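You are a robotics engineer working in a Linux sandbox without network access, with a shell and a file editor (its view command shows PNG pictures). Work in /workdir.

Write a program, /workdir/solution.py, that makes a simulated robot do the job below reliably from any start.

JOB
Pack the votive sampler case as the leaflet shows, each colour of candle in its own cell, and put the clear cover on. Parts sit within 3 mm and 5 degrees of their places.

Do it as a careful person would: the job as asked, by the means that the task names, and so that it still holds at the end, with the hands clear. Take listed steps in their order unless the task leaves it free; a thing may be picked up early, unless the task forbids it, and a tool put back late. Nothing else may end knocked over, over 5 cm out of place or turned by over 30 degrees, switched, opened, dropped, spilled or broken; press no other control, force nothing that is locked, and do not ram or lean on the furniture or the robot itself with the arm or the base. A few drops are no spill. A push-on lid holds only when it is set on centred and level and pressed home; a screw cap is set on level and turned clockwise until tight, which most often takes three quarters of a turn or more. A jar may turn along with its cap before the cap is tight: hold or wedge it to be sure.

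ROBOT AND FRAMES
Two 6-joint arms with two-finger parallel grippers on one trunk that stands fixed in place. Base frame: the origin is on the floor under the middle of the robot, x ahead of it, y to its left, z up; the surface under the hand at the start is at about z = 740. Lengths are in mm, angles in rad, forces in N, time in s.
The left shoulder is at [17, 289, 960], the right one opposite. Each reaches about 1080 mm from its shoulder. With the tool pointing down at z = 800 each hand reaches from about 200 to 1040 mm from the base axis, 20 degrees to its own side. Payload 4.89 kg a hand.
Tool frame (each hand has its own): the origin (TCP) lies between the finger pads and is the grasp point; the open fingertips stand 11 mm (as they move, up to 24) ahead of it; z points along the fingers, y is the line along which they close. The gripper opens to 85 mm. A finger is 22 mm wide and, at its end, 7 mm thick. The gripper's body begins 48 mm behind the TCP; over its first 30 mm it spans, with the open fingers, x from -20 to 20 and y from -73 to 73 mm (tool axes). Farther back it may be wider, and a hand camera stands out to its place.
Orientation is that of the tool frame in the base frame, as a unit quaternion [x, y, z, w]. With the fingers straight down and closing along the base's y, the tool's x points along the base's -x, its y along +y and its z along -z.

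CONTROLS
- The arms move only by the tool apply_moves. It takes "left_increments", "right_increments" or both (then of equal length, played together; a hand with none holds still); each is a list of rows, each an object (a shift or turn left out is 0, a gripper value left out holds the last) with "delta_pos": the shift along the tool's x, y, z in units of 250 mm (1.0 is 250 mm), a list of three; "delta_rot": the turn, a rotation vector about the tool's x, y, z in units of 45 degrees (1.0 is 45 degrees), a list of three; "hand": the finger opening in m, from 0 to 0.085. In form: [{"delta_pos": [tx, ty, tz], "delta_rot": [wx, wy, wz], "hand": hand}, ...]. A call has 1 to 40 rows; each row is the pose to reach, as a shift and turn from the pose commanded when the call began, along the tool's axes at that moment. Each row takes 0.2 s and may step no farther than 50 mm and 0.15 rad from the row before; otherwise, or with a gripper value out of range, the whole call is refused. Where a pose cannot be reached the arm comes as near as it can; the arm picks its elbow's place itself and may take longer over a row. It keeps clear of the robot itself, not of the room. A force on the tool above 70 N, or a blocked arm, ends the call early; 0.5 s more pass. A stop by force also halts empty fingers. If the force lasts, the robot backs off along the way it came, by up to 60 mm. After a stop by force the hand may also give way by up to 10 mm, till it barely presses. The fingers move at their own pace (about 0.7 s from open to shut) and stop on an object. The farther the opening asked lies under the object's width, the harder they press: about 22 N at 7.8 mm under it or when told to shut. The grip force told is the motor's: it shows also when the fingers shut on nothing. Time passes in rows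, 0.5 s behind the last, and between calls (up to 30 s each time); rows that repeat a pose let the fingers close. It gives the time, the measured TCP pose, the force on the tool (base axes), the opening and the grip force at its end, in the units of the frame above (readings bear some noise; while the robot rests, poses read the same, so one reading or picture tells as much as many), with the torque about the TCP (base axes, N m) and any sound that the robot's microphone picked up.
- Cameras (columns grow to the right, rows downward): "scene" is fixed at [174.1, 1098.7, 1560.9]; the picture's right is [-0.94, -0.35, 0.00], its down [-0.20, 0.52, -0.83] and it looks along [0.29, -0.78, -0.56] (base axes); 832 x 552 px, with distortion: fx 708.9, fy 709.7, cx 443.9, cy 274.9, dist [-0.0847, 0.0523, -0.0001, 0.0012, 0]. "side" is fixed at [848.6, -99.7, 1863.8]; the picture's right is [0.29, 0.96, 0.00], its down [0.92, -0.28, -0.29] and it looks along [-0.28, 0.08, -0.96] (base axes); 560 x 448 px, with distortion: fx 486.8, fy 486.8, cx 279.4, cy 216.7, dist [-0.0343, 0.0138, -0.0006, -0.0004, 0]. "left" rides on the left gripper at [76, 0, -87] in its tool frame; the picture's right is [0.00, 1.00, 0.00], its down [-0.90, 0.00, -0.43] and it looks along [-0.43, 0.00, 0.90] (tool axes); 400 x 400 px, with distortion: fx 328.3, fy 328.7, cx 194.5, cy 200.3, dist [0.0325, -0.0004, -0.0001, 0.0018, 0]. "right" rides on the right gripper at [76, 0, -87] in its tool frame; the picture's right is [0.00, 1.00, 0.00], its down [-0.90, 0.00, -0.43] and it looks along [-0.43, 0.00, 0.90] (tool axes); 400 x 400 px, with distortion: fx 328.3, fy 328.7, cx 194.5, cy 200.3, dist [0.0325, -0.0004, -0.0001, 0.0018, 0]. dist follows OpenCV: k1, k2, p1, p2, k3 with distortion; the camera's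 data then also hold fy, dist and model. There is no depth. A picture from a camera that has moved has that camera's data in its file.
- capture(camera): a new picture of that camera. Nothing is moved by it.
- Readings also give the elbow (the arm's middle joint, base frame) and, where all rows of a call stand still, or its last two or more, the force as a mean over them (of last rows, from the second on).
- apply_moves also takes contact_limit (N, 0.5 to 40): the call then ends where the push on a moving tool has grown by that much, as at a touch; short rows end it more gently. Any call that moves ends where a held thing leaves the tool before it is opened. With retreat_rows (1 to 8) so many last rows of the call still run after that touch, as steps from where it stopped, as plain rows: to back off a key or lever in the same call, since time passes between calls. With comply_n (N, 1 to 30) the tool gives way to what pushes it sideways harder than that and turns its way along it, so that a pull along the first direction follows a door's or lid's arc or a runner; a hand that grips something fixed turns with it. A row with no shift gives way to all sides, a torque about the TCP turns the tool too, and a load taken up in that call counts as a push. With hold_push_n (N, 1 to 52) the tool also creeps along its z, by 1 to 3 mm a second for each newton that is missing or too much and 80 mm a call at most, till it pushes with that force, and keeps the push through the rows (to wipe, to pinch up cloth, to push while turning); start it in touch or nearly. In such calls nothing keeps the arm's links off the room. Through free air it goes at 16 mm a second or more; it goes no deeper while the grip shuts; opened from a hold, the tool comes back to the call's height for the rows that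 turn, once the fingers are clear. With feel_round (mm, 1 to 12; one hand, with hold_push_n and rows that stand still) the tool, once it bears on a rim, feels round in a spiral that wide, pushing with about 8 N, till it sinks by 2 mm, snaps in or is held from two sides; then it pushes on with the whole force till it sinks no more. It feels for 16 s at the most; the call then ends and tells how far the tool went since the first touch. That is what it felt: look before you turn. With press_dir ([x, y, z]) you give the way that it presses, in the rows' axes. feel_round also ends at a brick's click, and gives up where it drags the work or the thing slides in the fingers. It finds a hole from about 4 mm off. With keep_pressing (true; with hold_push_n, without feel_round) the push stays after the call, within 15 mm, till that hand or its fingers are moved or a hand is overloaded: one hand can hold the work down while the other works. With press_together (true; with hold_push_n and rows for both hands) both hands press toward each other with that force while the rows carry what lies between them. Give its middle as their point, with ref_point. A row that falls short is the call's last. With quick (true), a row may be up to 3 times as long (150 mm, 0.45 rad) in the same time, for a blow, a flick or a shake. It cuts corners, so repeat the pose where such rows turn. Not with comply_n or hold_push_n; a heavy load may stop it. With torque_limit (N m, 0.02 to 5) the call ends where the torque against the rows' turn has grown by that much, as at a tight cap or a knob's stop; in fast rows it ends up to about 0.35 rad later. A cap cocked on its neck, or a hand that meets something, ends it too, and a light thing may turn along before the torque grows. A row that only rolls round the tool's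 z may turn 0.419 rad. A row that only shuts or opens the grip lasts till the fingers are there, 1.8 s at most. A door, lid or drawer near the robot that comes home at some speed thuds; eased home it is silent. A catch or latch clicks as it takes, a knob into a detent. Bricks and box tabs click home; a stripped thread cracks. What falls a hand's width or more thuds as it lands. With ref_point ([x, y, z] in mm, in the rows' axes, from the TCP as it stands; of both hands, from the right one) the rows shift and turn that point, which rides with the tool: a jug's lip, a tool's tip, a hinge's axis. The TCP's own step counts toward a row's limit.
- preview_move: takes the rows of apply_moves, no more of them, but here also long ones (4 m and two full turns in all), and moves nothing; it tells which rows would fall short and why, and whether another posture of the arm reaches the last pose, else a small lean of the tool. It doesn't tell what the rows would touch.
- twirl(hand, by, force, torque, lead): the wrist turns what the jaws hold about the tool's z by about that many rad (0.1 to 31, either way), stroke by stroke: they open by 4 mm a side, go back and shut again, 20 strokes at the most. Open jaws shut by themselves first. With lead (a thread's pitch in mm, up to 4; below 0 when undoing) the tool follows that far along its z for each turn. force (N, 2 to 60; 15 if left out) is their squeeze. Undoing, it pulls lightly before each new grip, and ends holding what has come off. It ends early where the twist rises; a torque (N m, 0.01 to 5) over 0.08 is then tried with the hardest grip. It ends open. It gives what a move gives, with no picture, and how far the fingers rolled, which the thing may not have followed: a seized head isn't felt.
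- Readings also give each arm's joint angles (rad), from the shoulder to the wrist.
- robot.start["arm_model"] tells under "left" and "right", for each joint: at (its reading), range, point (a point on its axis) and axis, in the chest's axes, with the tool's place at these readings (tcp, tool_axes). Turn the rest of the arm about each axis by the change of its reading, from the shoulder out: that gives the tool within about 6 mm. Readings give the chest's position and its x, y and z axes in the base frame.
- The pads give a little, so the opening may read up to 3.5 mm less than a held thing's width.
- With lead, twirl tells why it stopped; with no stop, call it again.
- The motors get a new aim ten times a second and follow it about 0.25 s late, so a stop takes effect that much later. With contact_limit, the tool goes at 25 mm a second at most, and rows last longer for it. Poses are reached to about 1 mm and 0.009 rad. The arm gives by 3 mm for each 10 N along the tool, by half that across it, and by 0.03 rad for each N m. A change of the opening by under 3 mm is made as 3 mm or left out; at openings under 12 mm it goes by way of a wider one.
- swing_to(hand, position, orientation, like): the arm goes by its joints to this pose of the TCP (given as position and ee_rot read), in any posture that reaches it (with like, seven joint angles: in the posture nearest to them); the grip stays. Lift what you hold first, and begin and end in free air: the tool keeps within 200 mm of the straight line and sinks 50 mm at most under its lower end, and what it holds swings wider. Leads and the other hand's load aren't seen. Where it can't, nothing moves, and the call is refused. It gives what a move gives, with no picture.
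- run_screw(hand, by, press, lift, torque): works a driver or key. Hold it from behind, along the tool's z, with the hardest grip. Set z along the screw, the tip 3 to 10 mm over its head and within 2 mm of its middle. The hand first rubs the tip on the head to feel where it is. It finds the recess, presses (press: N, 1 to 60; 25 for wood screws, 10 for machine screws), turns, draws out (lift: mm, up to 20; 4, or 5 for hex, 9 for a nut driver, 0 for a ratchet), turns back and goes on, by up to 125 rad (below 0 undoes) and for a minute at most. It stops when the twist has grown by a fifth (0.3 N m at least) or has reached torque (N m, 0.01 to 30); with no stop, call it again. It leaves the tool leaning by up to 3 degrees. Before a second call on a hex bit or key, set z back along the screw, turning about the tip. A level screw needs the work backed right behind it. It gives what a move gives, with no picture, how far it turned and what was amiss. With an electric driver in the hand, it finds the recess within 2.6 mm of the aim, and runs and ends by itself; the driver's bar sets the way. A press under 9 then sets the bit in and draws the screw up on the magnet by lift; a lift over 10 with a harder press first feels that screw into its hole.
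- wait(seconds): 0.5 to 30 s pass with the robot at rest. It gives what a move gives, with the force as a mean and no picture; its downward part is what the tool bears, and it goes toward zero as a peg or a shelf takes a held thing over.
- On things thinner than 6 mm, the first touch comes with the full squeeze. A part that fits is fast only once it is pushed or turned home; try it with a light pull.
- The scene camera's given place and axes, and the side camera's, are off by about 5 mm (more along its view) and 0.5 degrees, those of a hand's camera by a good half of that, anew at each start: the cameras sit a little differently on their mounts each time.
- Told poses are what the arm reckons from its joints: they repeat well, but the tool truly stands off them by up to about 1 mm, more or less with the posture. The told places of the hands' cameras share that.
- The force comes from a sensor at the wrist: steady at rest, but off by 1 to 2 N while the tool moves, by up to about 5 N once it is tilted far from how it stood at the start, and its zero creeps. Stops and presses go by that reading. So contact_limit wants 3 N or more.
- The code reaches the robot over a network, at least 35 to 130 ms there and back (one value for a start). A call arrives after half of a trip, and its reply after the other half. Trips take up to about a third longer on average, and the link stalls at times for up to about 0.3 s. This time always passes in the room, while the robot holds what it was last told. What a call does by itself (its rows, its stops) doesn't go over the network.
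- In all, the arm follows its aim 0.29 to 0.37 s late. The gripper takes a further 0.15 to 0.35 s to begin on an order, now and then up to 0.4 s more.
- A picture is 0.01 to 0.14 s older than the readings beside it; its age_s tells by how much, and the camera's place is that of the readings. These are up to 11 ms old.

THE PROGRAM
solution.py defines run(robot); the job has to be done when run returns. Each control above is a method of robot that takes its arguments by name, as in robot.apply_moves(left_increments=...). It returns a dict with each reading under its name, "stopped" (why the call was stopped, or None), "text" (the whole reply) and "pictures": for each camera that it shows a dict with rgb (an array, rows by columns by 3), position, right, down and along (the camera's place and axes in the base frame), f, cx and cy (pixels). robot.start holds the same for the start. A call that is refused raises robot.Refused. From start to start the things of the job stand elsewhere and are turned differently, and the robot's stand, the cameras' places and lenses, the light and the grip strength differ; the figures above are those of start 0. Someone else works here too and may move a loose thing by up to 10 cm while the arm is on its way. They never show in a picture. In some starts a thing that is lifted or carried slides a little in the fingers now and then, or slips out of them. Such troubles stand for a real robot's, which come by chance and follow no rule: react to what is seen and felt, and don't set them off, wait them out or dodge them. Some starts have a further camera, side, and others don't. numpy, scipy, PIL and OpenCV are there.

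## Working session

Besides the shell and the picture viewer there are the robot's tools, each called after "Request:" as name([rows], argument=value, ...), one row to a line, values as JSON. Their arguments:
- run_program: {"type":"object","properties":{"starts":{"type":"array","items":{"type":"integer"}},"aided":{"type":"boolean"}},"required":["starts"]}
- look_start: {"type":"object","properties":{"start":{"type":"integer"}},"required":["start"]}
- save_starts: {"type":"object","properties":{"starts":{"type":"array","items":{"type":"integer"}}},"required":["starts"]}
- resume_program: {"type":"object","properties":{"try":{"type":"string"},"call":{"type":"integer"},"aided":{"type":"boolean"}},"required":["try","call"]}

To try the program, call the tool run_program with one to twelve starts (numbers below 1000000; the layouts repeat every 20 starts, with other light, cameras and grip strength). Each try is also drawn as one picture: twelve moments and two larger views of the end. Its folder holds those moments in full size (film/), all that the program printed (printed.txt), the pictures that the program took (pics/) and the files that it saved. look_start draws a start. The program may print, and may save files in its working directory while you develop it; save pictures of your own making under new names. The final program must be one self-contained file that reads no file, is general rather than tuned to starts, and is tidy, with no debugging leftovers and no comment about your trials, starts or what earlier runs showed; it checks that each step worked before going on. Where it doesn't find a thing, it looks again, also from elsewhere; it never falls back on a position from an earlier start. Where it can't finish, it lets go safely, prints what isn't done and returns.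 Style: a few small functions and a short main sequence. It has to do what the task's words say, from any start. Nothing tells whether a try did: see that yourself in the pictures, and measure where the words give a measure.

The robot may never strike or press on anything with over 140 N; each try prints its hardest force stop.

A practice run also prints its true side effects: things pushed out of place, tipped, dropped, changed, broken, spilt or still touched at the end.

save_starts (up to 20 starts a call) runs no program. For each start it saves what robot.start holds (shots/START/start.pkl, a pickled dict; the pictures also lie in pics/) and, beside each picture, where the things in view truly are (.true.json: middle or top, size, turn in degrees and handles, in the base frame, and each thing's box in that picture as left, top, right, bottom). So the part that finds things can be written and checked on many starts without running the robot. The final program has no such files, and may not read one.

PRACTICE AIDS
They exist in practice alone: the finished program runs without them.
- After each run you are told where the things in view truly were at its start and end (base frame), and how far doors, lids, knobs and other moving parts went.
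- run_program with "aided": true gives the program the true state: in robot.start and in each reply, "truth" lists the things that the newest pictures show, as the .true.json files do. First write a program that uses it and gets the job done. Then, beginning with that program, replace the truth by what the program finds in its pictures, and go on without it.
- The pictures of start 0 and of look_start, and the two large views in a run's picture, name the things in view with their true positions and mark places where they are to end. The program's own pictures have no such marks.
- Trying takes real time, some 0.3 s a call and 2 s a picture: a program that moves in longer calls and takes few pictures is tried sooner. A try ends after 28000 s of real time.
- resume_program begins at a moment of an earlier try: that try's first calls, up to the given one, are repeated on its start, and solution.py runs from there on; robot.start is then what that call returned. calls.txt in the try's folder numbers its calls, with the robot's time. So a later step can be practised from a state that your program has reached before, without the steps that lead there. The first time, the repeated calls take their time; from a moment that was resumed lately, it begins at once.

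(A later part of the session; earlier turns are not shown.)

View /workdir/v/a.png

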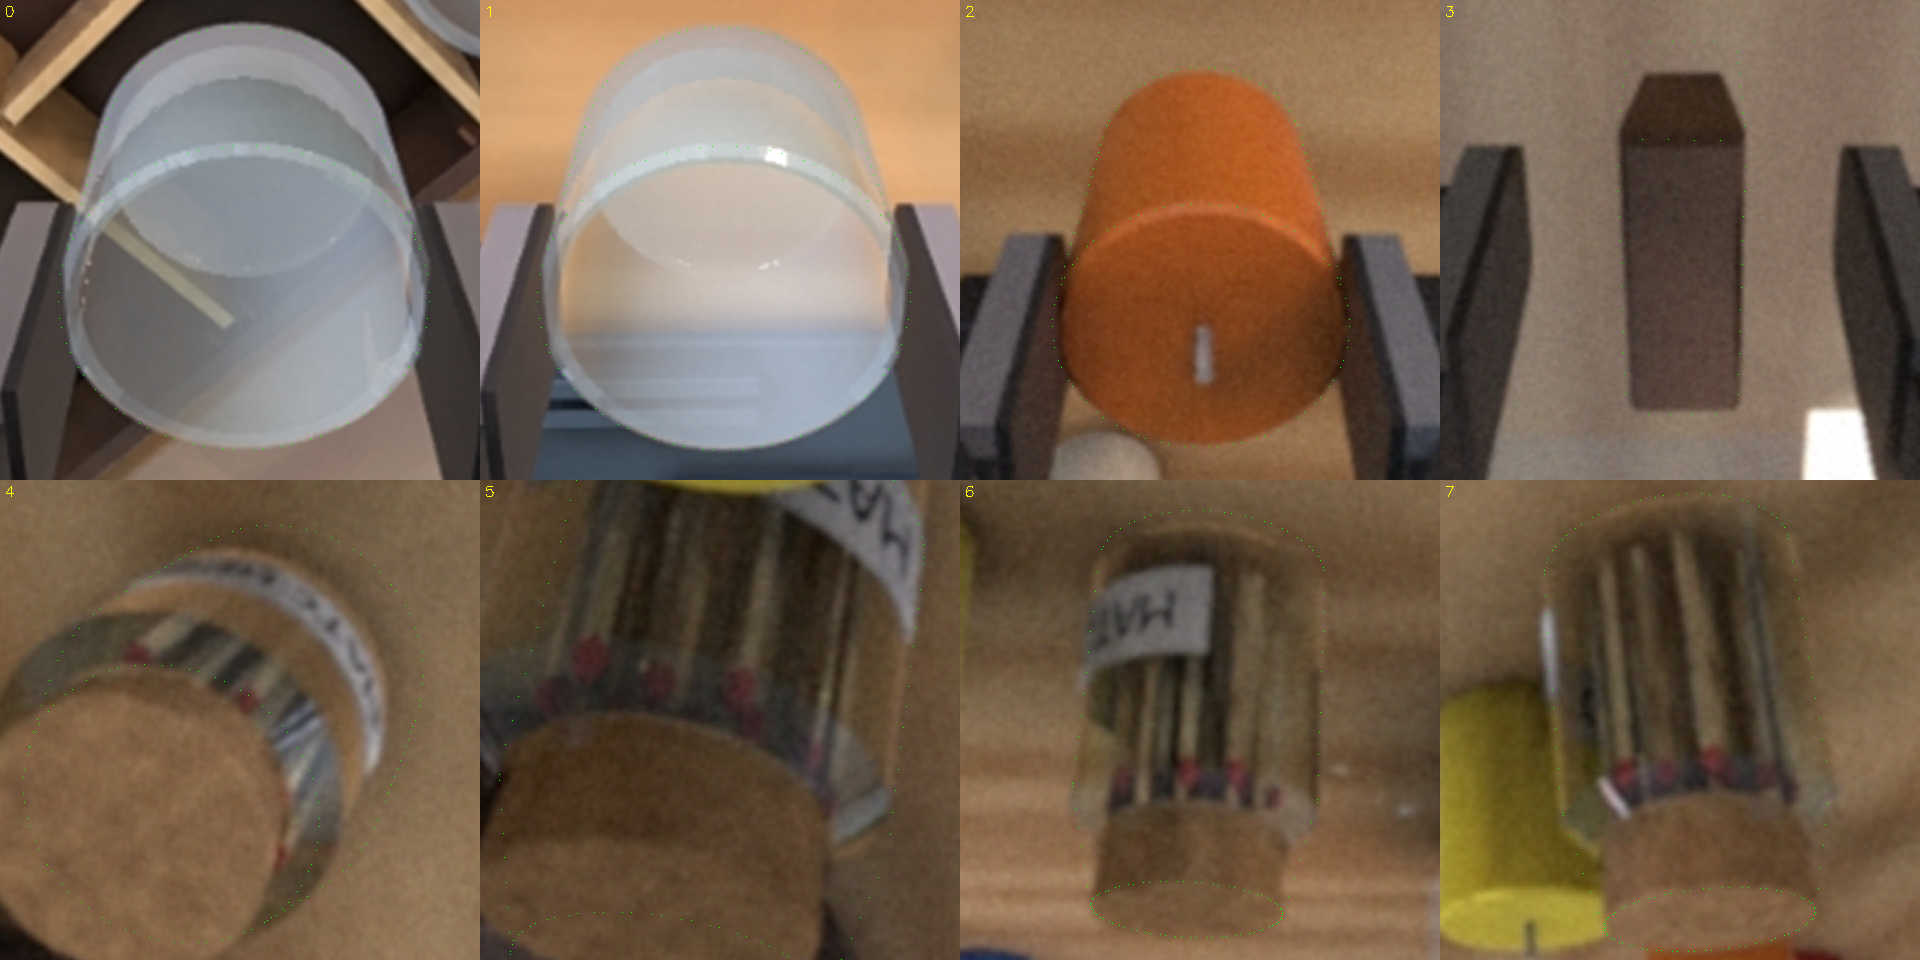

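```bash
cd /workdir && ls && cat p1.py
```

```text
base.py
col.py
dev.py
dev2.py
fit_case.py
geo.py
mont.py
mounts.pkl
p1.py
p1_vision.py
pics
runs
shots
solution.py
start0
t_cal.py
t_close.py
t_det.py
t_inv.py
t_leaf.py
t_phys.py
t_prof.py
t_room.py
t_show.py
t_survey.py
t_wall.py
t_zoom.py
v
vis.py
worlds.pkl
"""Packs the votive sampler case: dividers, glasses, candles, match jar and clear cover.

Lengths are in mm, angles in rad.  A pose is (x, y, z, yaw, pitch, roll) in the base frame and
places the middle of a thing's underside.  Everything is found with the two hand cameras.
"""
from collections import namedtuple
from functools import cached_property

import cv2
import numpy as np
from scipy import ndimage
from scipy.spatial.transform import Rotation

TABLE = 740.0
UP = np.array([0.0, 0.0, 1.0])


# ---------------------------------------------------------------- geometry

def wrap(angle, period=2 * np.pi):
    return (angle + period / 2) % period - period / 2


def heading(yaw):
    return np.array([np.cos(yaw), np.sin(yaw), 0.0])


def pose(x, y, z=TABLE, yaw=0.0, pitch=0.0):
    return np.array([x, y, z, yaw, pitch, 0.0])


def axes(at):
    return Rotation.from_euler('ZYX', at[3:6]).as_matrix()


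def place(points, at):
    """Points of a thing's own frame, in the base frame."""
    return np.asarray(points, float) @ axes(at).T + at[:3]


def local(points, at):
    return (np.asarray(points, float) - at[:3]) @ axes(at)


def corners(xs, ys, zs):
    return np.array([(x, y, z) for x in xs for y in ys for z in zs], float)


def box(x, y, *zs):
    return corners((-x, x), (-y, y), zs)


def rings(*levels):
    return np.array([heading(a) * r + UP * z for r, z in levels for a in np.arange(36) * np.pi / 18])


def outside(points, half):
    """Level distance of points from a centred disc (half = [radius]) or rectangle; negative within."""
    if len(half) == 1:
        return np.hypot(points[..., 0], points[..., 1]) - half[0]
    return (np.abs(points[..., :2]) - half).max(-1)


def fingertip(opening):
    """How far the fingertips stand ahead of the TCP."""
    return np.interp(opening, (20, 37, 46, 60, 85), (24, 22.6, 21.4, 18.8, 11))


# ---------------------------------------------------------------- the things

# half, height: the room it takes up; width, depth: how it is gripped; outlines: convex pieces that show in a picture,
# the whole first, each with the mix of View.channels in which it exceeds its surroundings (None: any edge will do).
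Kind = namedtuple('Kind', 'half height width depth outlines')
DARK, PALE, BLUISH = (-.6, -.6, -.3, 0), (.7, .7, 0, 0), (-.5, 0, .5, 1)
CANDLE = Kind((18.5,), 46, 37, 9.5, [(rings((17, 0), (18.5, 46)), None), (rings((18.5, 46)), None)])
TINTS = {'red': (.88, .39, -.38), 'orange': (.35, -.43, -.11), 'yellow': (-.12, -.76, .16), 'green': (-.81, -.24, -.25),
         'blue': (-.72, .90, -.12), 'purple': (.22, 1.1, -.25), 'white': (-.20, .20, .40), 'glass': (-.21, .27, .05)}
KINDS = {
    **{colour: CANDLE for colour in TINTS},
    'glass': Kind((23,), 40, 46, 9.5, [(rings((22, 0), (23, 40)), None), (rings((23, 40)), None)]),
    'jar': Kind((20.5,), 64, 41, 31, [(rings((20.5, 0), (20.5, 44), (15.5, 64)), None), (rings((15.5, 64)), None)]),
    'long divider': Kind((116, 1.5), 28, 3, 15, [(box(116, 1.5, 0, 28), PALE)]),
    'short divider': Kind((57, 1.5), 28, 3, 15, [(box(57, 1.5, 0, 28), PALE)]),
    'cover': Kind((127, 68), 69, 14, 19, [(box(20, 7, 69, 93.5), DARK), (box(20, 7, 93.5), None)]),
    'case': Kind((126.5, 67.5), 34, 0, 0, [(np.vstack([box(126.5, 67.5, 0, 5), box(121.5, 62.5, 34)]), BLUISH),
                                           (box(116.5, 57.5, 34), DARK)]),
    'rack': Kind((126, 52), 34, 0, 0, [(box(126, 52, 0, 6), BLUISH)]),
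}


# ---------------------------------------------------------------- pictures

def sample(image, uv):
    uv = np.asarray(uv, np.float32)
    values = cv2.remap(image, uv.reshape(-1, uv.shape[-2], 2), None, cv2.INTER_LINEAR)
    return values.reshape(uv.shape[:-1] + image.shape[2:])


def ramp(value, low, high):
    return np.clip((value - low) / (high - low), 0, 1).astype(np.float32)


class View:
    """A hand camera's picture.  The mount corrects the camera's told place: a shift (mm) and a turn (1/200 rad)."""

    def __init__(self, picture, mount, tcp, tool, opening):
        self.picture, self.mount = picture, mount
        self.tcp, self.tool, self.opening = tcp, tool, opening
        self.rgb = picture['rgb'].astype(np.float32)
        self.told = np.array([picture[k] for k in ('right', 'down', 'along')])
        self.eye = np.array(picture['position'])

    def project(self, points, correction=0):
        mount = self.mount + correction
        turn = cv2.Rodrigues(mount[3:] / 200)[0] @ self.told
        q = (points - (self.eye + mount[:3] @ self.told)) @ turn.T
        x, y = (q[..., k] / np.maximum(q[..., 2], 1) for k in (0, 1))
        k1, k2, p1, p2, _ = self.picture['dist']
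        r = np.minimum(x * x + y * y, 2)
        g = 1 + k1 * r + k2 * r * r
        u = x * g + 2 * p1 * x * y + p2 * r
        v = y * g + 2 * p2 * x * y + p1 * r
        u, v = u + 2 * p2 * x * x, v + 2 * p1 * y * y
        return np.stack([self.picture['cx'] + self.picture['f'] * u, self.picture['cy'] + self.picture['fy'] * v], -1)

    def clear(self, hidden=(), margin=5):
        """1 where the picture shows the room; 0 at its border, on the fingers and on the hidden hulls."""
        gap, tip = self.opening / 2, fingertip(self.opening)
        pad = corners((-11, 11), (gap, gap + 7), (tip - 38, tip))
        link = np.vstack([corners((-8, 8), (gap + 7, gap + 11), (tip - 10,)), corners((-16, 16), (gap + 3, gap + 24), (tip - 50,))])
        knuckle = np.vstack([corners((-10, 10), (gap + 20, gap + 45), (tip - 32,)), corners((-20, 20), (gap + 3, 80), (-48,))])
        fingers = [self.tcp + (part * (1, side, 1)) @ self.tool.T for part in (pad, link, knuckle) for side in (1, -1)]
        mask = np.pad(np.ones(np.subtract(self.rgb.shape[:2], 8), np.float32), 4)
        for points in [*fingers, *hidden]:
            hull = cv2.convexHull(np.clip(self.project(points), -3000, 3000).astype(np.int32))
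            cv2.fillConvexPoly(mask, hull, 0)
            cv2.polylines(mask, [hull], True, 0, margin)
        return mask

    @cached_property
    def tint(self):
        """Log red/green, log blue/green and log brightness, each less that of the table top."""
        log = np.log(cv2.GaussianBlur(self.rgb, (0, 0), .8) + 6)
        tint = np.dstack([log[..., 0] - log[..., 1], log[..., 2] - log[..., 1], log.mean(2)])
        wood = (tint[..., 0] > .1) & (tint[..., 0] < .5) & (tint[..., 1] < -.22) & (tint[..., 1] > -.6)
        if wood.sum() < 2000:
            return tint - np.float32((.29, -.36, 4.6))
        wood &= tint[..., 2] > np.percentile(tint[wood, 2], 90) - .6
        return tint - np.median(tint[wood], 0)

    @cached_property
    def channels(self):
        """Red, green, blue, and a blueness that shadows leave alone."""
        return np.dstack([self.rgb, 100 * self.tint[..., 1]])

    def likeness(self, name):
        """How much each pixel looks like that thing, from 0 to 1."""
        red, blue, light = np.moveaxis(self.tint, 2, 0)
        if name == 'table':
            return ramp(np.hypot(red, blue), .26, .18) * ramp(light, -.9, -.7)
        if name == 'case':
            return ramp(light, -.25, -.6) * ramp(red, -.3, -.15) * ramp(blue, .06, .14)
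        if name == 'rack':
            return ramp(light, -.1, -.4) * ramp(blue - red, .6, .9)
        if name == 'cover':
            return ramp(light - cv2.blur(light, (61, 61)), -.1, -.3) * ramp(red, -.15, -.05) * ramp(red, .6, .4)
        if name == 'jar':
            detail = np.abs(light - cv2.GaussianBlur(light, (0, 0), 2))
            return ramp(cv2.GaussianBlur(detail, (0, 0), 2), .012, .035) * ramp(np.hypot(red, blue), .65, .45)
        want = np.float32(TINTS[name])
        size = np.hypot(*want[:2])
        along = (red * want[0] + blue * want[1]) / size ** 2
        across = np.abs(red * want[1] - blue * want[0]) / size
        darkest = .15 if name == 'white' else want[2] - .4
        return (ramp(along, .3, .7) * ramp(along, 2.4, 1.8) * ramp(across, .12 + .25 * size, .06 + .12 * size)
                * ramp(light, darkest - .2, darkest))


# ---------------------------------------------------------------- finding things roughly

STEP = 3.0
GRID = np.dstack(np.meshgrid(np.arange(220, 1250, STEP), np.arange(-820, 700, STEP), [0.0]))


def plan_view(views, name, *heights):
    """How much the views agree that a place has the thing's look at all these heights: -0.5 to 0.5."""
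    total, weights = -2e-4, 1e-3
    for view in views:
        like, clear = view.likeness(name), view.clear(margin=11)
        layers = [view.project(GRID + UP * (TABLE + h)) for h in heights]
        steep = (view.eye[2] - TABLE) / np.linalg.norm(GRID + UP * TABLE - view.eye, axis=2)
        weight = np.min([sample(clear, uv) for uv in layers], 0) * steep ** 4
        total = total + weight * (np.min([sample(like, uv) for uv in layers], 0) - .5)
        weights = weights + weight
    return (total / weights).astype(np.float32)


def spot(views, name, allowed=1):
    """Likely poses of a thing that stands on the table, as (score, pose), best first."""
    kind = KINDS[name]
    half, heights = {'case': ((121.5, 62.5), (5, 34)), 'rack': (kind.half, (5,)), 'cover': ((20, 7), (71, 92)),
                     'jar': (kind.half, (10, 40))}.get(name, (kind.half, (3, kind.height - 3)))
    seen, band = plan_view(views, name, *heights), min(14, half[-1] * .6 + 3)
    span = np.arange(-int((sum(half) + band) / STEP), int((sum(half) + band) / STEP) + 1) * STEP
    patch = np.dstack(np.meshgrid(span, span, [0.0]))
    yaws = np.arange(0, np.pi, .06) if len(half) == 2 else [0.0]
    scores = []
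    for yaw in yaws:
        gap = outside(local(patch, pose(0, 0, 0, yaw)), half)
        inner, outer = (gap < 0) & (gap > -band), (gap > 1.5) & (gap < band)
        scores.append(cv2.filter2D(seen, -1, inner / inner.sum() - outer / outer.sum(), borderType=cv2.BORDER_CONSTANT))
    best, turn = np.max(scores, 0) * allowed, np.take(yaws, np.argmax(scores, 0))
    peaks = (best == ndimage.maximum_filter(best, int(2.6 * half[0] / STEP))) & (best > .15)
    found = [(score, pose(x, y, TABLE, yaw)) for score, (x, y, _), yaw in zip(best[peaks], GRID[peaks], turn[peaks])]
    return sorted(found, key=lambda f: -f[0])


# ---------------------------------------------------------------- measuring things by their outlines

def outline(view, hull, state):
    """Points along a hull's outline (own frame), with their pixels and outward normals in the picture."""
    def pixels(points):
        return view.project(place(points, state[:6]), state[6:])

    ring = hull[cv2.convexHull(pixels(hull).astype(np.float32), returnPoints=False)[:, 0]]
    sides = np.roll(ring, -1, 0) - ring
    counts = np.maximum(2, 60 * np.linalg.norm(sides, axis=1) / np.linalg.norm(view.eye - state[:3])).astype(int)
    along = np.concatenate([(np.arange(n) + 1) / (n + 1) for n in counts])[:, None]
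    sides = np.repeat(sides, counts, 0)
    points = np.repeat(ring, counts, 0) + along * sides
    tangent = pixels(points + sides * 1e-3) - pixels(points)
    return points, pixels(points), tangent[:, ::-1] * (1, -1) / (np.linalg.norm(tangent, axis=1)[:, None] + 1e-9)


def edges(view, uv, normals, reach, contrast):
    """For each pixel, the best edge along its normal, and whether there is one."""
    offsets = np.arange(-reach - 3, reach + 3.1, .5)
    line = uv[:, None] + offsets[:, None] * normals[:, None]
    profile = np.mean([sample(view.channels, line + k * normals[:, None, ::-1] * (1, -1)) for k in (-1, 0, 1)], 0)
    fall = -2 * ndimage.gaussian_filter1d(profile, 1.6, axis=1, order=1)
    strength = np.linalg.norm(fall[..., :3], axis=2) if contrast is None else fall @ contrast
    peaks = strength * (strength == ndimage.maximum_filter1d(strength, 3, axis=1)) * (np.abs(offsets) <= reach)
    best = np.clip((peaks * np.exp(-(offsets / reach) ** 2)).argmax(1), 1, len(offsets) - 2)
    rows = np.arange(len(uv))
    a, b, c = (strength[rows, best + k] for k in (-1, 0, 1))
    offset = offsets[best] + .25 * np.clip((a - c) / np.minimum(a - 2 * b + c, -1e-6), -2, 2)
    return uv + offset[:, None] * normals, peaks[rows, best] > 2


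def fit(views, name, guess, slack, reaches=(10, 6, 4, 2.5, 2), hidden=(), mount_slack=np.zeros(6)):
    """Fits a pose to the edges in the views; slack says how far each figure may stray from the guess.

    Returns the pose, the share of the outline that lies on edges, and a correction of the camera's mount.
    """
    start, scale = np.r_[guess, np.zeros(6)], np.r_[slack, mount_slack]
    steps, state = np.diag(scale)[scale > 0], start.copy()
    masks = [view.clear(hidden) for view in views]
    for reach in reaches:
        matches, shown = [], 0
        for view, mask in zip(views, masks):
            for hull, contrast in KINDS[name].outlines[:1 if reach > 3 else None]:
                points, uv, normals = outline(view, hull, state)
                target, found = edges(view, uv, normals, reach, contrast)
                free = sample(mask, uv) > .99
                found &= free & (sample(mask, target) > .99)
                matches.append((view, points[found], target[found], normals[found]))
                shown += free.sum()

        def misses(x):
            return np.concatenate([((v.project(place(p, x[:6]), x[6:]) - t) * n).sum(1) for v, p, t, n in matches])

        for _ in range(4):
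            miss = misses(state)
            slope = np.array([(misses(state + step * 1e-3) - miss) * 1e3 for step in steps])
            weighted = slope / (miss ** 2 + (.25 * reach) ** 2)
            strayed = (state - start)[scale > 0] / scale[scale > 0]
            state = state - np.linalg.solve(weighted @ slope.T + np.eye(len(steps)), weighted @ miss + strayed) @ steps
    return state[:6], (np.abs(misses(state)) < 1).sum() / max(shown, 40), state[6:]
```

```bash
cd /workdir && cat base.py dev.py dev2.py && cat t_inv.py && cat t_phys.py
```

```text
import numpy as np, cv2, pickle
from scipy.spatial.transform import Rotation as Rot

def down(yaw=0.0, tilt=0.0):
    return (Rot.from_euler('z', yaw) * Rot.from_euler('y', np.pi - tilt)).as_matrix()
def wrap(a, period=2*np.pi): return (a + period/2) % period - period/2
class Arm:
    def __init__(s, robot, side):
        s.robot, s.side, s.r = robot, side, robot.start
        s.base = np.array([60, 420 if side == 'left' else -420.])
        s.yaw, s.tilt = 0., 0.
    @property
    def p(s): return np.array(s.r[s.side + '_position'], float)
    @property
    def R(s): return Rot.from_quat(s.r[s.side + '_ee_rot']).as_matrix()
    def azimuth(s, p):
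        d = np.array(p[:2]) - s.base
        return np.arctan2(d[1], d[0]) + np.arcsin(134/np.hypot(*d)) * (1 if s.side == 'left' else -1)
    def go(s, p=None, yaw=None, tilt=None, hand=None, step=45, hold=1, **kw):
        p0, R0 = s.p, s.R
        p = p0 if p is None else np.array(p, float)
        if yaw is None: yaw = s.yaw
        else: a = s.azimuth(p); yaw = a + np.clip(wrap(yaw - a), -2.95, 2.95)
        tilt = s.tilt if tilt is None else tilt
        n = int(max(1, np.ceil(np.linalg.norm(p-p0) / step), np.ceil(np.hypot(yaw-s.yaw, tilt-s.tilt) / 0.135)))
        poses = [(p0 + (p-p0)*k/n, down(s.yaw+(yaw-s.yaw)*k/n, s.tilt+(tilt-s.tilt)*k/n)) for k in list(range(1, n + 1)) + [n] * hold]
        s.yaw, s.tilt = yaw, tilt
        while poses:
            part, poses = poses[:40], poses[40:]
            p0, R0 = s.p, s.R
            rows = [dict(delta_pos=list(R0.T@(q-p0)/250), delta_rot=list(Rot.from_matrix(R0.T@Q).as_rotvec()/(np.pi/4))) for q, Q in part]
            if hand is not None:
                for r in rows: r['hand'] = hand / 1000
            s.r = s.robot.apply_moves(**{s.side + '_increments': rows}, **kw)
        return s.r
    def pic(s, tag=None):
        r = s.robot.capture(camera=s.side)
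        pic = r['pictures'][s.side]
        LOG.append(dict(tag=tag, side=s.side, pic=pic, p=s.p, R=s.R, opening=s.r[s.side+'_opening'], truth=r.get('truth')))
        return pic
LOG = []
import pickle, glob, numpy as np, cv2, json
from mont import mont
from scipy.spatial.transform import Rotation as Rot
def log(run): return pickle.load(open(f'runs/{run}/log.pkl','rb'))
def bgr(rgb): return np.ascontiguousarray(rgb[...,::-1])
def truth(start): return json.load(open(f'shots/{start%20}/pics/000_scene.true.json'))['things']
S4=[0,1,2,7,12,17,19,10]
np.set_printoptions(precision=2,suppress=True,linewidth=200)
def mkview(e,mount=None):
    import p1_vision as V
    return V.View(e['pic'],np.zeros(6) if mount is None else mount,e['p'],e['R'],e['opening'])
def survey_log(s): return pickle.load(open(glob.glob(f'runs/00[89]_start{20+s}/log.pkl')[0],'rb'))
from dev import *
import p1
from p1 import *
def mkview(e,mount=None): return View(e['pic'],np.zeros(6) if mount is None else mount,e['p'],e['R'],e['opening'])
def draw(v,items=(),scale=1,mask=True):
    im=bgr(v.picture['rgb']).copy()
    if mask:
        m=v.clear()<.5; im[m]=im[m]*.7+(40,0,0)
    im=cv2.resize(im,None,fx=scale,fy=scale,interpolation=cv2.INTER_CUBIC)
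    for name,at in items:
        uv=np.vstack([outline(v,h,np.r_[at,np.zeros(6)])[1] for h,c in KINDS[name].outlines])
        for q in (uv+.5)*scale-.5:
            if 0<=q[0]<im.shape[1]-1 and 0<=q[1]<im.shape[0]-1: im[int(round(q[1])),int(round(q[0]))]=(0,255,0)
    return im
def svs(s):
    M=pickle.load(open('mounts.pkl','rb'))
    return [mkview(e,M[s,e['side']]) for e in survey_log(s) if e['tag']=='survey']
def topim(m): return cv2.cvtColor(np.clip((m.T[::-1,::-1]+.5)*255,0,255).astype(np.uint8),cv2.COLOR_GRAY2BGR)
from dev2 import *
import time,sys
W={}
for s in range(20):
    vs=svs(s); T=truth(s); t0=time.time()
    wood=plan_view(vs,'table',0)
    labels,_=ndimage.label(ndimage.binary_opening(wood>.3,np.ones((9,9))))
    top=GRID[labels==np.bincount(labels[labels>0]).argmax()]
    lo,hi=top.min(0),top.max(0)
    on=((GRID>=lo)&(GRID<=hi)).all(2)
    m=ndimage.uniform_filter(np.where(on,wood,0),(141,65)); c=GRID[np.unravel_index(m.argmin(),m.shape)]
    x0=c[0]-98; ys=np.array([c[1]-212,c[1]+212])
    allowed=on&~((GRID[...,0]>x0-5)&(GRID[...,1]>ys.min()-5)&(GRID[...,1]<ys.max()+5))
    o='%d %s %s leaf %d %d %d:'%(s,lo[:2],hi[:2],hi[0]-x0,ys.min()-lo[1],ys.max()-ys.min())
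    things=[]
    for name,n in (('case',1),('rack',1),('cover',1),('red',1),('orange',1),('yellow',1),('green',1),('blue',1),('purple',1),('white',1),('glass',7),('jar',1)):
        f=spot(vs,name,allowed)
        o+=' %s %.2f/%.2f'%(name[:2],f[n-1][0] if len(f)>=n else 0,f[n][0] if len(f)>n else 0)
        for sc,at in f[:n]:
            allowed=allowed&(outside(local(GRID,at),KINDS[name].half)>12); things.append((name,at))
    W[s]=dict(things=things,lo=lo,hi=hi,leaf=(x0,ys.min(),ys.max()))
    o+=' maxerr %d'%max(min(np.hypot(*(at[:2]-t['centre'][:2])) for n,at in things) for t in T[5:])
    print(o,'%.1f'%(time.time()-t0))
pickle.dump(W,open('worlds.pkl','wb'))
def show(A, tag):
    r=A.r; s=A.side
    print(tag, 't=%.0f'%r['time_s'], A.p, 'F',np.array(r[s+'_force']), 'T',np.array(r[s+'_torque'])*10, 'open',r[s+'_opening'],'grip',r[s+'_grip_force'], r['stopped'], [l for l in r['text'].split('\n') if 'sound' in l.lower() or 'heard' in l.lower()])
def settle(A,p,yaw=None,**kw):
    A.go(p,yaw,hold=2,**kw)
    for k in range(2):
        if np.linalg.norm(A.p-p)>.5: A.go(p,yaw,hold=2)
def sink(A,dz,step=10,**kw):
    n=int(np.ceil(abs(dz)/step))
    A.r=A.robot.apply_moves(**{A.side+'_increments':[dict(delta_pos=[0,0,dz*k/n/250]) for k in list(range(1,n+1))+[n]]},**kw)
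def hand(A,w):
    A.r=A.robot.apply_moves(**{A.side+'_increments':[dict(hand=w/1000)]*3})
def hd(a): return np.array([np.cos(a),np.sin(a),0])
def run(robot):
    np.set_printoptions(precision=1, suppress=True)
    try: main(robot)
    finally: pickle.dump(LOG,open('log.pkl','wb'))
def main(robot):
    T=robot.start['truth']; T=T['things'] if isinstance(T,dict) else T
    L,R=Arm(robot,'left'),Arm(robot,'right')
    R.go((450,-420,1050))
    case=np.r_[T[0]['centre'][:2],0]; cy=np.radians(T[0]['yaw'])
    cy=wrap(cy+np.pi/2,np.pi)-np.pi/2
    def cell(i,j): return case+hd(cy)*58.5*(i-1.5)+hd(cy+np.pi/2)*29.5*(1-2*j)
    Z=np.array([0,0,1.])
    for k in range(1,5):
        d=np.r_[T[k]['centre'][:2],0]; y=np.radians(T[k]['yaw']); off=0 if k==1 else 22
        g=d+hd(y)*off
        settle(L,g+Z*860,y,hand=24); L.pic(f'div{k} over')
        settle(L,g+Z*810,y); sink(L,27); L.pic(f'div{k} at'); hand(L,0); show(L,'grip'); L.pic(f'div{k} grip')
        sink(L,-10,2); show(L,'lift10'); sink(L,-60); show(L,'lift'); L.pic(f'div{k} held')
        y=cy if k==1 else cy+np.pi/2
        g=case+(0 if k==1 else hd(cy)*58.5*(k-3))+hd(y)*off
        settle(L,g+Z*860,y); L.pic(f'div{k} above'); settle(L,g+Z*818,y); L.pic(f'div{k} near'); show(L,'near')
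        for j in range(6):
            sink(L,min(7,L.p[2]-781),contact_limit=6); show(L,' in')
            if L.r['stopped'] or L.p[2]<782: break
        L.pic(f'div{k} in'); hand(L,16); sink(L,-70); L.pic(f'div{k} done')
    gl=[t for t in T if t['name']=='votive glass']; ca=[t for t in T if t['name']=='votive candle']
    for t,(i,j) in zip((gl[1],gl[3]),((0,0),(1,0))):
        g=np.r_[t['centre'][:2],0]
        settle(L,g+Z*870,0,hand=66); L.pic('glass over'); settle(L,g+Z*815,0); sink(L,815-791.4); L.pic('glass at'); hand(L,36); show(L,'grip'); L.pic('glass grip')
        sink(L,-70); show(L,'lift'); L.pic('glass held')
        g=cell(i,j); y=cy+np.pi/4
        settle(L,g+Z*870,y); L.pic('glass above'); settle(L,g+Z*830,y); L.pic('glass near')
        sink(L,25); show(L,'in'); sink(L,12,contact_limit=4); show(L,'down'); L.pic('glass in'); hand(L,54); show(L,'open'); sink(L,-70); L.pic('glass done')
    L.go((450,420,1050),0)
    for t,(i,j) in zip(ca[:2],((0,0),(1,0))):
        g=np.r_[t['centre'][:2],0]
        settle(R,g+Z*880,0,hand=56); R.pic('candle over'); settle(R,g+Z*825,0); sink(R,825-799.6); R.pic('candle at'); hand(R,30); show(R,'grip'); R.pic('candle grip')
        sink(R,-80); show(R,'lift'); R.pic('candle held')
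        g=cell(i,j); y=cy+np.pi/4
        settle(R,g+Z*880,y); R.pic('candle above'); settle(R,g+Z*852,y); R.pic('candle near')
        sink(R,50,contact_limit=4); show(R,'down'); R.pic('candle in'); hand(R,46); show(R,'open'); sink(R,-70); R.pic('candle done')
    g=np.array([465,-165,0.])
    settle(R,g+Z*900,0,hand=56); R.pic('jar over')
    g=np.array([762,-34.4,0.])
    settle(R,g+Z*910,np.pi/2,hand=40); R.pic('cover over'); settle(R,g+Z*865,np.pi/2); sink(R,865-839); R.pic('cover at'); hand(R,0); show(R,'grip'); R.pic('cover grip')
    sink(R,-80); show(R,'lift'); R.pic('cover held')
    settle(R,case+Z*920,np.pi/2); R.pic('cover above'); settle(R,case+Z*880,np.pi/2); R.pic('cover near')
    sink(R,45,contact_limit=6); show(R,'down'); R.pic('cover in'); sink(R,5,contact_limit=20); show(R,'press'); hand(R,40); sink(R,-80); R.pic('cover done')
```

View /workdir/start0/pics/000_scene.png

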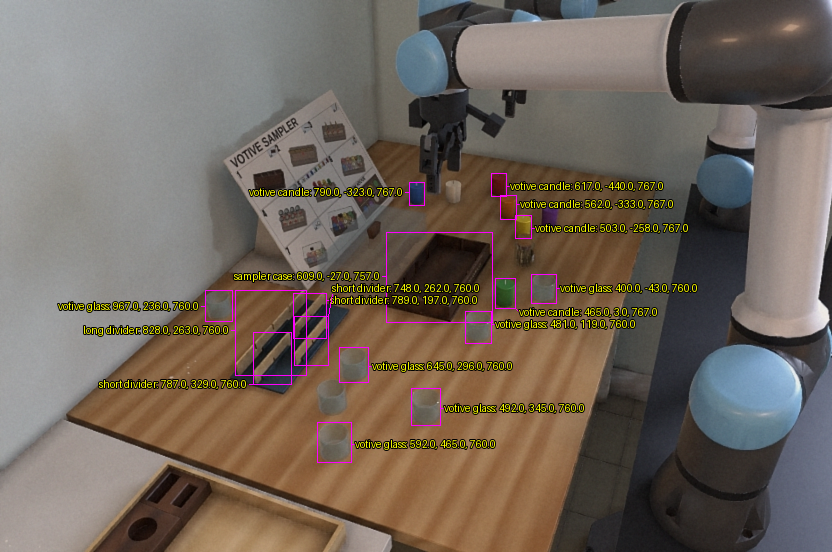

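```bash
cd /workdir && cat t_zoom.py t_close.py mont.py; ls v runs; cat shots/0/pics/000_scene.true.json | head -c 1500; python3 -c "
import pickle,numpy as np
np.set_printoptions(precision=2,suppress=True,linewidth=200)
W=pickle.load(open('worlds.pkl','rb'))
for s in W:
    w=W[s]; print(s,w['lo'][:2],w['hi'][:2],np.round(w['leaf']),' '.join('%s(%d,%d,%.1f)'%(n[:3],a[0],a[1],a[3]) for n,a in w['things'] if n in('case','rack','cover','jar')))
"
```

```text
from dev2 import *
l=log('007_start0'); l5=log('005_start0')
M={'left':np.array([-2.16,1.87,-1.67,-0.29,0.4,-0.24]),'right':np.array([0.98,-0.43,0.53,-0.25,-0.95,0.78])}
ims=[]
def crop(v,name,at,h=20,r=80,sc=3):
    c=v.project(at[:3]+UP*h); im=draw(v,[(name,at)],sc,False); im=cv2.copyMakeBorder(im,300,300,300,300,0)
    u,w=(c*sc+300).astype(int); return im[w-r*sc:w+r*sc,u-r*sc:u+r*sc]
for i,name,dz in((45,'glass',51.4),(43,'glass',51.4),(59,'orange',59.6),(66,'cover',99)):
    e=l[i]; v=mkview(e,M[e['side']]); yaw=np.arctan2(-e['R'][1,0],-e['R'][0,0])
    ims.append(crop(v,name,pose(*e['p'][:2],e['p'][2]-dz,yaw),85 if name=='cover' else 25))
vs=[mkview(e,M[e['side']]) for e in l5[8:13]]
for v in vs: print(v.tcp)
for v in vs[1:]:
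    at=spot([v],'jar',np.linalg.norm(GRID[...,:2]-(465,-165),axis=2)<110)[0][1]; at,q,_=fit([v],'jar',at,(8,8,0,0,0,0)); print(at,q)
    ims.append(crop(v,'jar',at,30,60,4))
mont(ims,4,'v/a.png')
from dev2 import *
l=log('007_start0')
M={}
for side in('left','right'):
    vs=[mkview(e) for e in log('004_start0') if e['side']==side and e['tag'] in('case','survey')]
    a,q,M[side]=fit(vs,'case',pose(609,-27,740,-np.pi/2),(10,10,0,.1,0,0),(14,8,5,3,2,2),mount_slack=(3,3,3,1.2,1.2,1.2)); print(a,q,M[side])
def tr(e,k):
    t=e['truth']; t=t['things'] if isinstance(t,dict) else t
    return t
ims=[]
g=None
for i,e in enumerate(l):
    v=mkview(e,M[e['side']]); a,b=e['tag'].split(); yaw=np.arctan2(-e['R'][1,0],-e['R'][0,0])
    name={'div1':'long divider','div2':'short divider','div3':'short divider','div4':'short divider','glass':'glass','candle':'orange','jar':'jar','cover':'cover'}[a]
    dz={'div':783-746,'gla':791.4-740,'can':799.6-740,'cov':839-740,'jar':0}[a[:3]]
    c=e['p']-heading(yaw)*(22 if name[0]=='s' else 0)
    held=b in('grip','held','above','near','in')
    z=e['p'][2]-dz if held or b=='at' else (746 if a[:3]=='div' else 740) if b=='over' else 750 if a=='candle' else 745
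    g=pose(c[0],c[1],z,yaw)
    slack=(4,4,4,0,.08,0) if held else (5,5,0,.05 if len(KINDS[name].half)>1 else 0,0,0)
    at,q,_=fit([v],name,g+(1,-1,0,0,0,0),slack)
    d=local(at[:3],g)
    o='%2d %-13s'%(i,e['tag'])+str(np.r_[d,np.degrees(at[3:5]-g[3:5])])+' %.2f'%q; items=[(name,at)]
    if b in('above','near','done'):
        ca,q,_=fit([v],'case',pose(610,-26,740,-np.pi/2),(5,5,0,.03,0,0),hidden=[place(KINDS[name].outlines[0][0],at)]); items.append(('case',ca))
        o+='  case'+str(np.r_[ca[:2],np.degrees(ca[3])])+' %.2f'%q
    print(o)
    if i in(0,4,7,8,12,40,44,47,56,60,63,64,65,69,72,66): ims.append(draw(v,items))
mont(ims,4,'v/a.png')
import sys,cv2,numpy as np
def mont(files,cols,out,scale=1.0,labels=None):
    ims=[cv2.imread(f) if isinstance(f,str) else f for f in files]
    ims=[cv2.resize(i,None,fx=scale,fy=scale,interpolation=cv2.INTER_AREA if scale<1 else cv2.INTER_CUBIC) for i in ims]
    h=max(i.shape[0] for i in ims);w=max(i.shape[1] for i in ims)
    rows=(len(ims)+cols-1)//cols
    M=np.zeros((rows*h,cols*w,3),np.uint8)
    for k,i in enumerate(ims):
        r,c=divmod(k,cols);M[r*h:r*h+i.shape[0],c*w:c*w+i.shape[1]]=i
        t=labels[k] if labels else str(k)
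        cv2.putText(M,t,(c*w+4,r*h+16),0,0.5,(0,255,255),1)
    cv2.imwrite(out,M)
runs:
002_start0
003_start0
003_start1
004_start0
004_start1
004_start10
004_start12
004_start17
004_start19
004_start2
004_start7
005_start0
006_start1
007_start0
008_start20
008_start21
008_start22
008_start23
008_start24
008_start25
008_start26
008_start27
008_start28
008_start29
009_start30
009_start31
009_start32
009_start33
009_start34
009_start35
009_start36
009_start37
009_start38
009_start39
010_start24

v:
a.png
b.png
{"time_s": 0.0, "things": [{"name": "sampler case", "centre": [609.0, -27.0, 757.0], "size": [253.0, 135.0, 34.0], "yaw": -90.0, "tilt": 0, "foot_top_z": [740.0, 774.0], "box": [386, 232, 492, 322]}, {"name": "long divider", "centre": [828.0, 263.0, 760.0], "size": [232.0, 3.0, 28.0], "yaw": -89.0, "tilt": 0, "foot_top_z": [746.0, 774.0], "box": [235, 290, 306, 375]}, {"name": "short divider", "centre": [787.0, 329.0, 760.0], "size": [114.0, 3.0, 28.0], "yaw": -89.0, "tilt": 0, "foot_top_z": [746.0, 774.0], "box": [253, 332, 291, 384]}, {"name": "short divider", "centre": [789.0, 197.0, 760.0], "size": [114.0, 3.0, 28.0], "yaw": -89.0, "tilt": 0, "foot_top_z": [746.0, 774.0], "box": [293, 293, 326, 338]}, {"name": "short divider", "centre": [748.0, 262.0, 760.0], "size": [114.0, 3.0, 28.0], "yaw": -89.0, "tilt": 0, "foot_top_z": [746.0, 774.0], "box": [294, 316, 328, 365]}, {"name": "votive glass", "centre": [400.0, -43.0, 760.0], "size": [46.0, 46.0, 40.0], "yaw": 168.0, "tilt": 0, "foot_top_z": [740.0, 780.0], "box": [531, 274, 556, 303]}, {"name": "votive candle", "centre": [617.0, -440.0, 767.0], "size": [37.0, 37.0, 54.0], "yaw": 19.0, "tilt": 0, "foot_top_z": [740.0, 794.0], "box": [491, 173, 506, 196]}, {"name": "votive glass", "centre": [592.0, 465.0, 760.0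], "size": [46.0, 46.0, 40.0], "yaw": 132.0, "tilt": 0, "foot_top_z": [740.0, 780.0], "box": [317, 422, 351, 462]}, {"name": "votive candle", "centre": [562.0, -333.0, 767.0], "size": [37.0, 37.0, 54.0], "yaw": 179.0 [ 244. -640.] [1045.  614.] [ 851. -315.  109.] cas(607,-28,1.6) rac(787,263,1.6) cov(763,-34,1.5) jar(463,-154,0.0)
1 [ 247. -589.] [1045.  632.] [ 851. -264.  160.] cas(466,2,3.0) rac(769,320,1.6) cov(754,-46,1.5) jar(829,-454,0.0)
2 [ 250. -589.] [1042.  629.] [ 848. -264.  160.] cas(508,-115,3.0) rac(820,323,1.9) cov(772,11,1.5) jar(799,-334,0.0)
3 [ 244. -589.] [1045.  629.] [ 851. -264.  160.] cas(598,8,1.6) rac(823,335,1.8) cov(772,11,1.5) jar(769,-166,0.0)
4 [ 247. -589.] [997. 629.] [ 800. -264.  160.] cas(550,8,1.6) rac(721,320,1.6) cov(712,44,1.7) jar(655,-193,0.0)
5 [ 247. -589.] [994. 620.] [ 797. -264.  160.] cas(547,8,1.6) rac(730,368,1.5) cov(724,11,1.5) jar(382,-232,0.0)
6 [ 328. -589.] [1144.  632.] [ 950. -264.  160.] cas(703,-1,1.6) rac(823,284,1.6) cov(859,-13,1.5) jar(778,-508,0.0)
7 [ 328. -589.] [1141.  632.] [ 947. -264.  160.] cas(709,32,1.6) rac(937,335,1.7) cov(871,8,1.5) jar(868,-205,0.0)
8 [ 244. -640.] [994. 563.] [ 800. -360.   64.] cas(556,-28,1.6) rac(709,278,1.6) cov(724,-40,1.5) jar(604,-493,0.0)
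9 [ 328. -589.] [1144.  668.] [ 950. -264.  160.] cas(592,41,0.2) rac(832,278,1.6) cov(868,8,1.5) jar(787,-271,0.0)
10 [ 292. -640.] [1096.  614.] [ 902. -315.  109.] cas(490,2,2.6) rac(820,269,1.6) cov(784,-4,1.5) jar(748,-217,0.0)
11 [ 250. -691.] [994. 512.] [ 800. -366.   58.] cas(460,-103,0.1) rac(721,212,1.4) cov(721,-91,1.5) jar(742,-502,0.0)
12 [ 244. -640.] [994. 560.] [ 800. -315.  109.] cas(427,-19,2.6) rac(727,287,1.6) cov(706,-37,1.7) jar(325,-268,0.0)
13 [ 244. -688.] [1045.  512.] [ 851. -363.   61.] cas(508,-76,0.3) rac(760,209,1.5) cov(772,-88,1.5) jar(448,-586,0.0)
14 [ 328. -589.] [1144.  635.] [ 950. -264.  160.] cas(547,-10,3.1) rac(859,305,1.6) cov(847,23,1.5) jar(889,-274,0.0)
15 [ 244. -589.] [994. 614.] [ 797. -264.  160.] cas(553,20,1.7) rac(691,299,1.7) cov(721,11,1.5) jar(394,-109,0.0)
16 [ 244. -589.] [1042.  629.] [ 848. -264.  160.] cas(532,-34,0.0) rac(769,320,1.6) cov(772,8,1.5) jar(595,-280,0.0)
17 [ 328. -592.] [1144.  632.] [ 950. -267.  157.] cas(547,-4,0.0) rac(805,323,1.5) cov(847,35,1.7) jar(703,-124,0.0)
18 [ 304. -589.] [1141.  674.] [ 947. -264.  160.] cas(697,8,1.6) rac(865,347,1.6) cov(862,26,1.5) jar(331,-505,0.0)
19 [ 328. -589.] [1144.  632.] [ 950. -264.  160.] cas(553,41,3.0) rac(868,320,1.6) cov(838,14,1.5) jar(700,-442,0.0)
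```

```bash
cd /workdir && OMP_NUM_THREADS=1 python3 t_zoom.py && python3 -c "
import cv2;print(cv2.imread('v/a.png').shape)"
```

```text
[ 465.1 -164.7  900.3]
[ 465.  -165.3  849.8]
[ 465.5 -204.6  849.7]
[ 425.3 -165.5  850. ]
[ 464.3 -124.6  850.2]
[ 505.3  -194.32  740.      0.      0.      0.  ] 0.4101123595505618
[ 524.69 -189.63  740.      0.      0.      0.  ] 0.4175824175824176
[ 518.65 -201.29  740.      0.      0.      0.  ] 0.5977011494252874
[ 521.71 -202.49  740.      0.      0.      0.  ] 0.6818181818181818
(960, 1920, 3)
```

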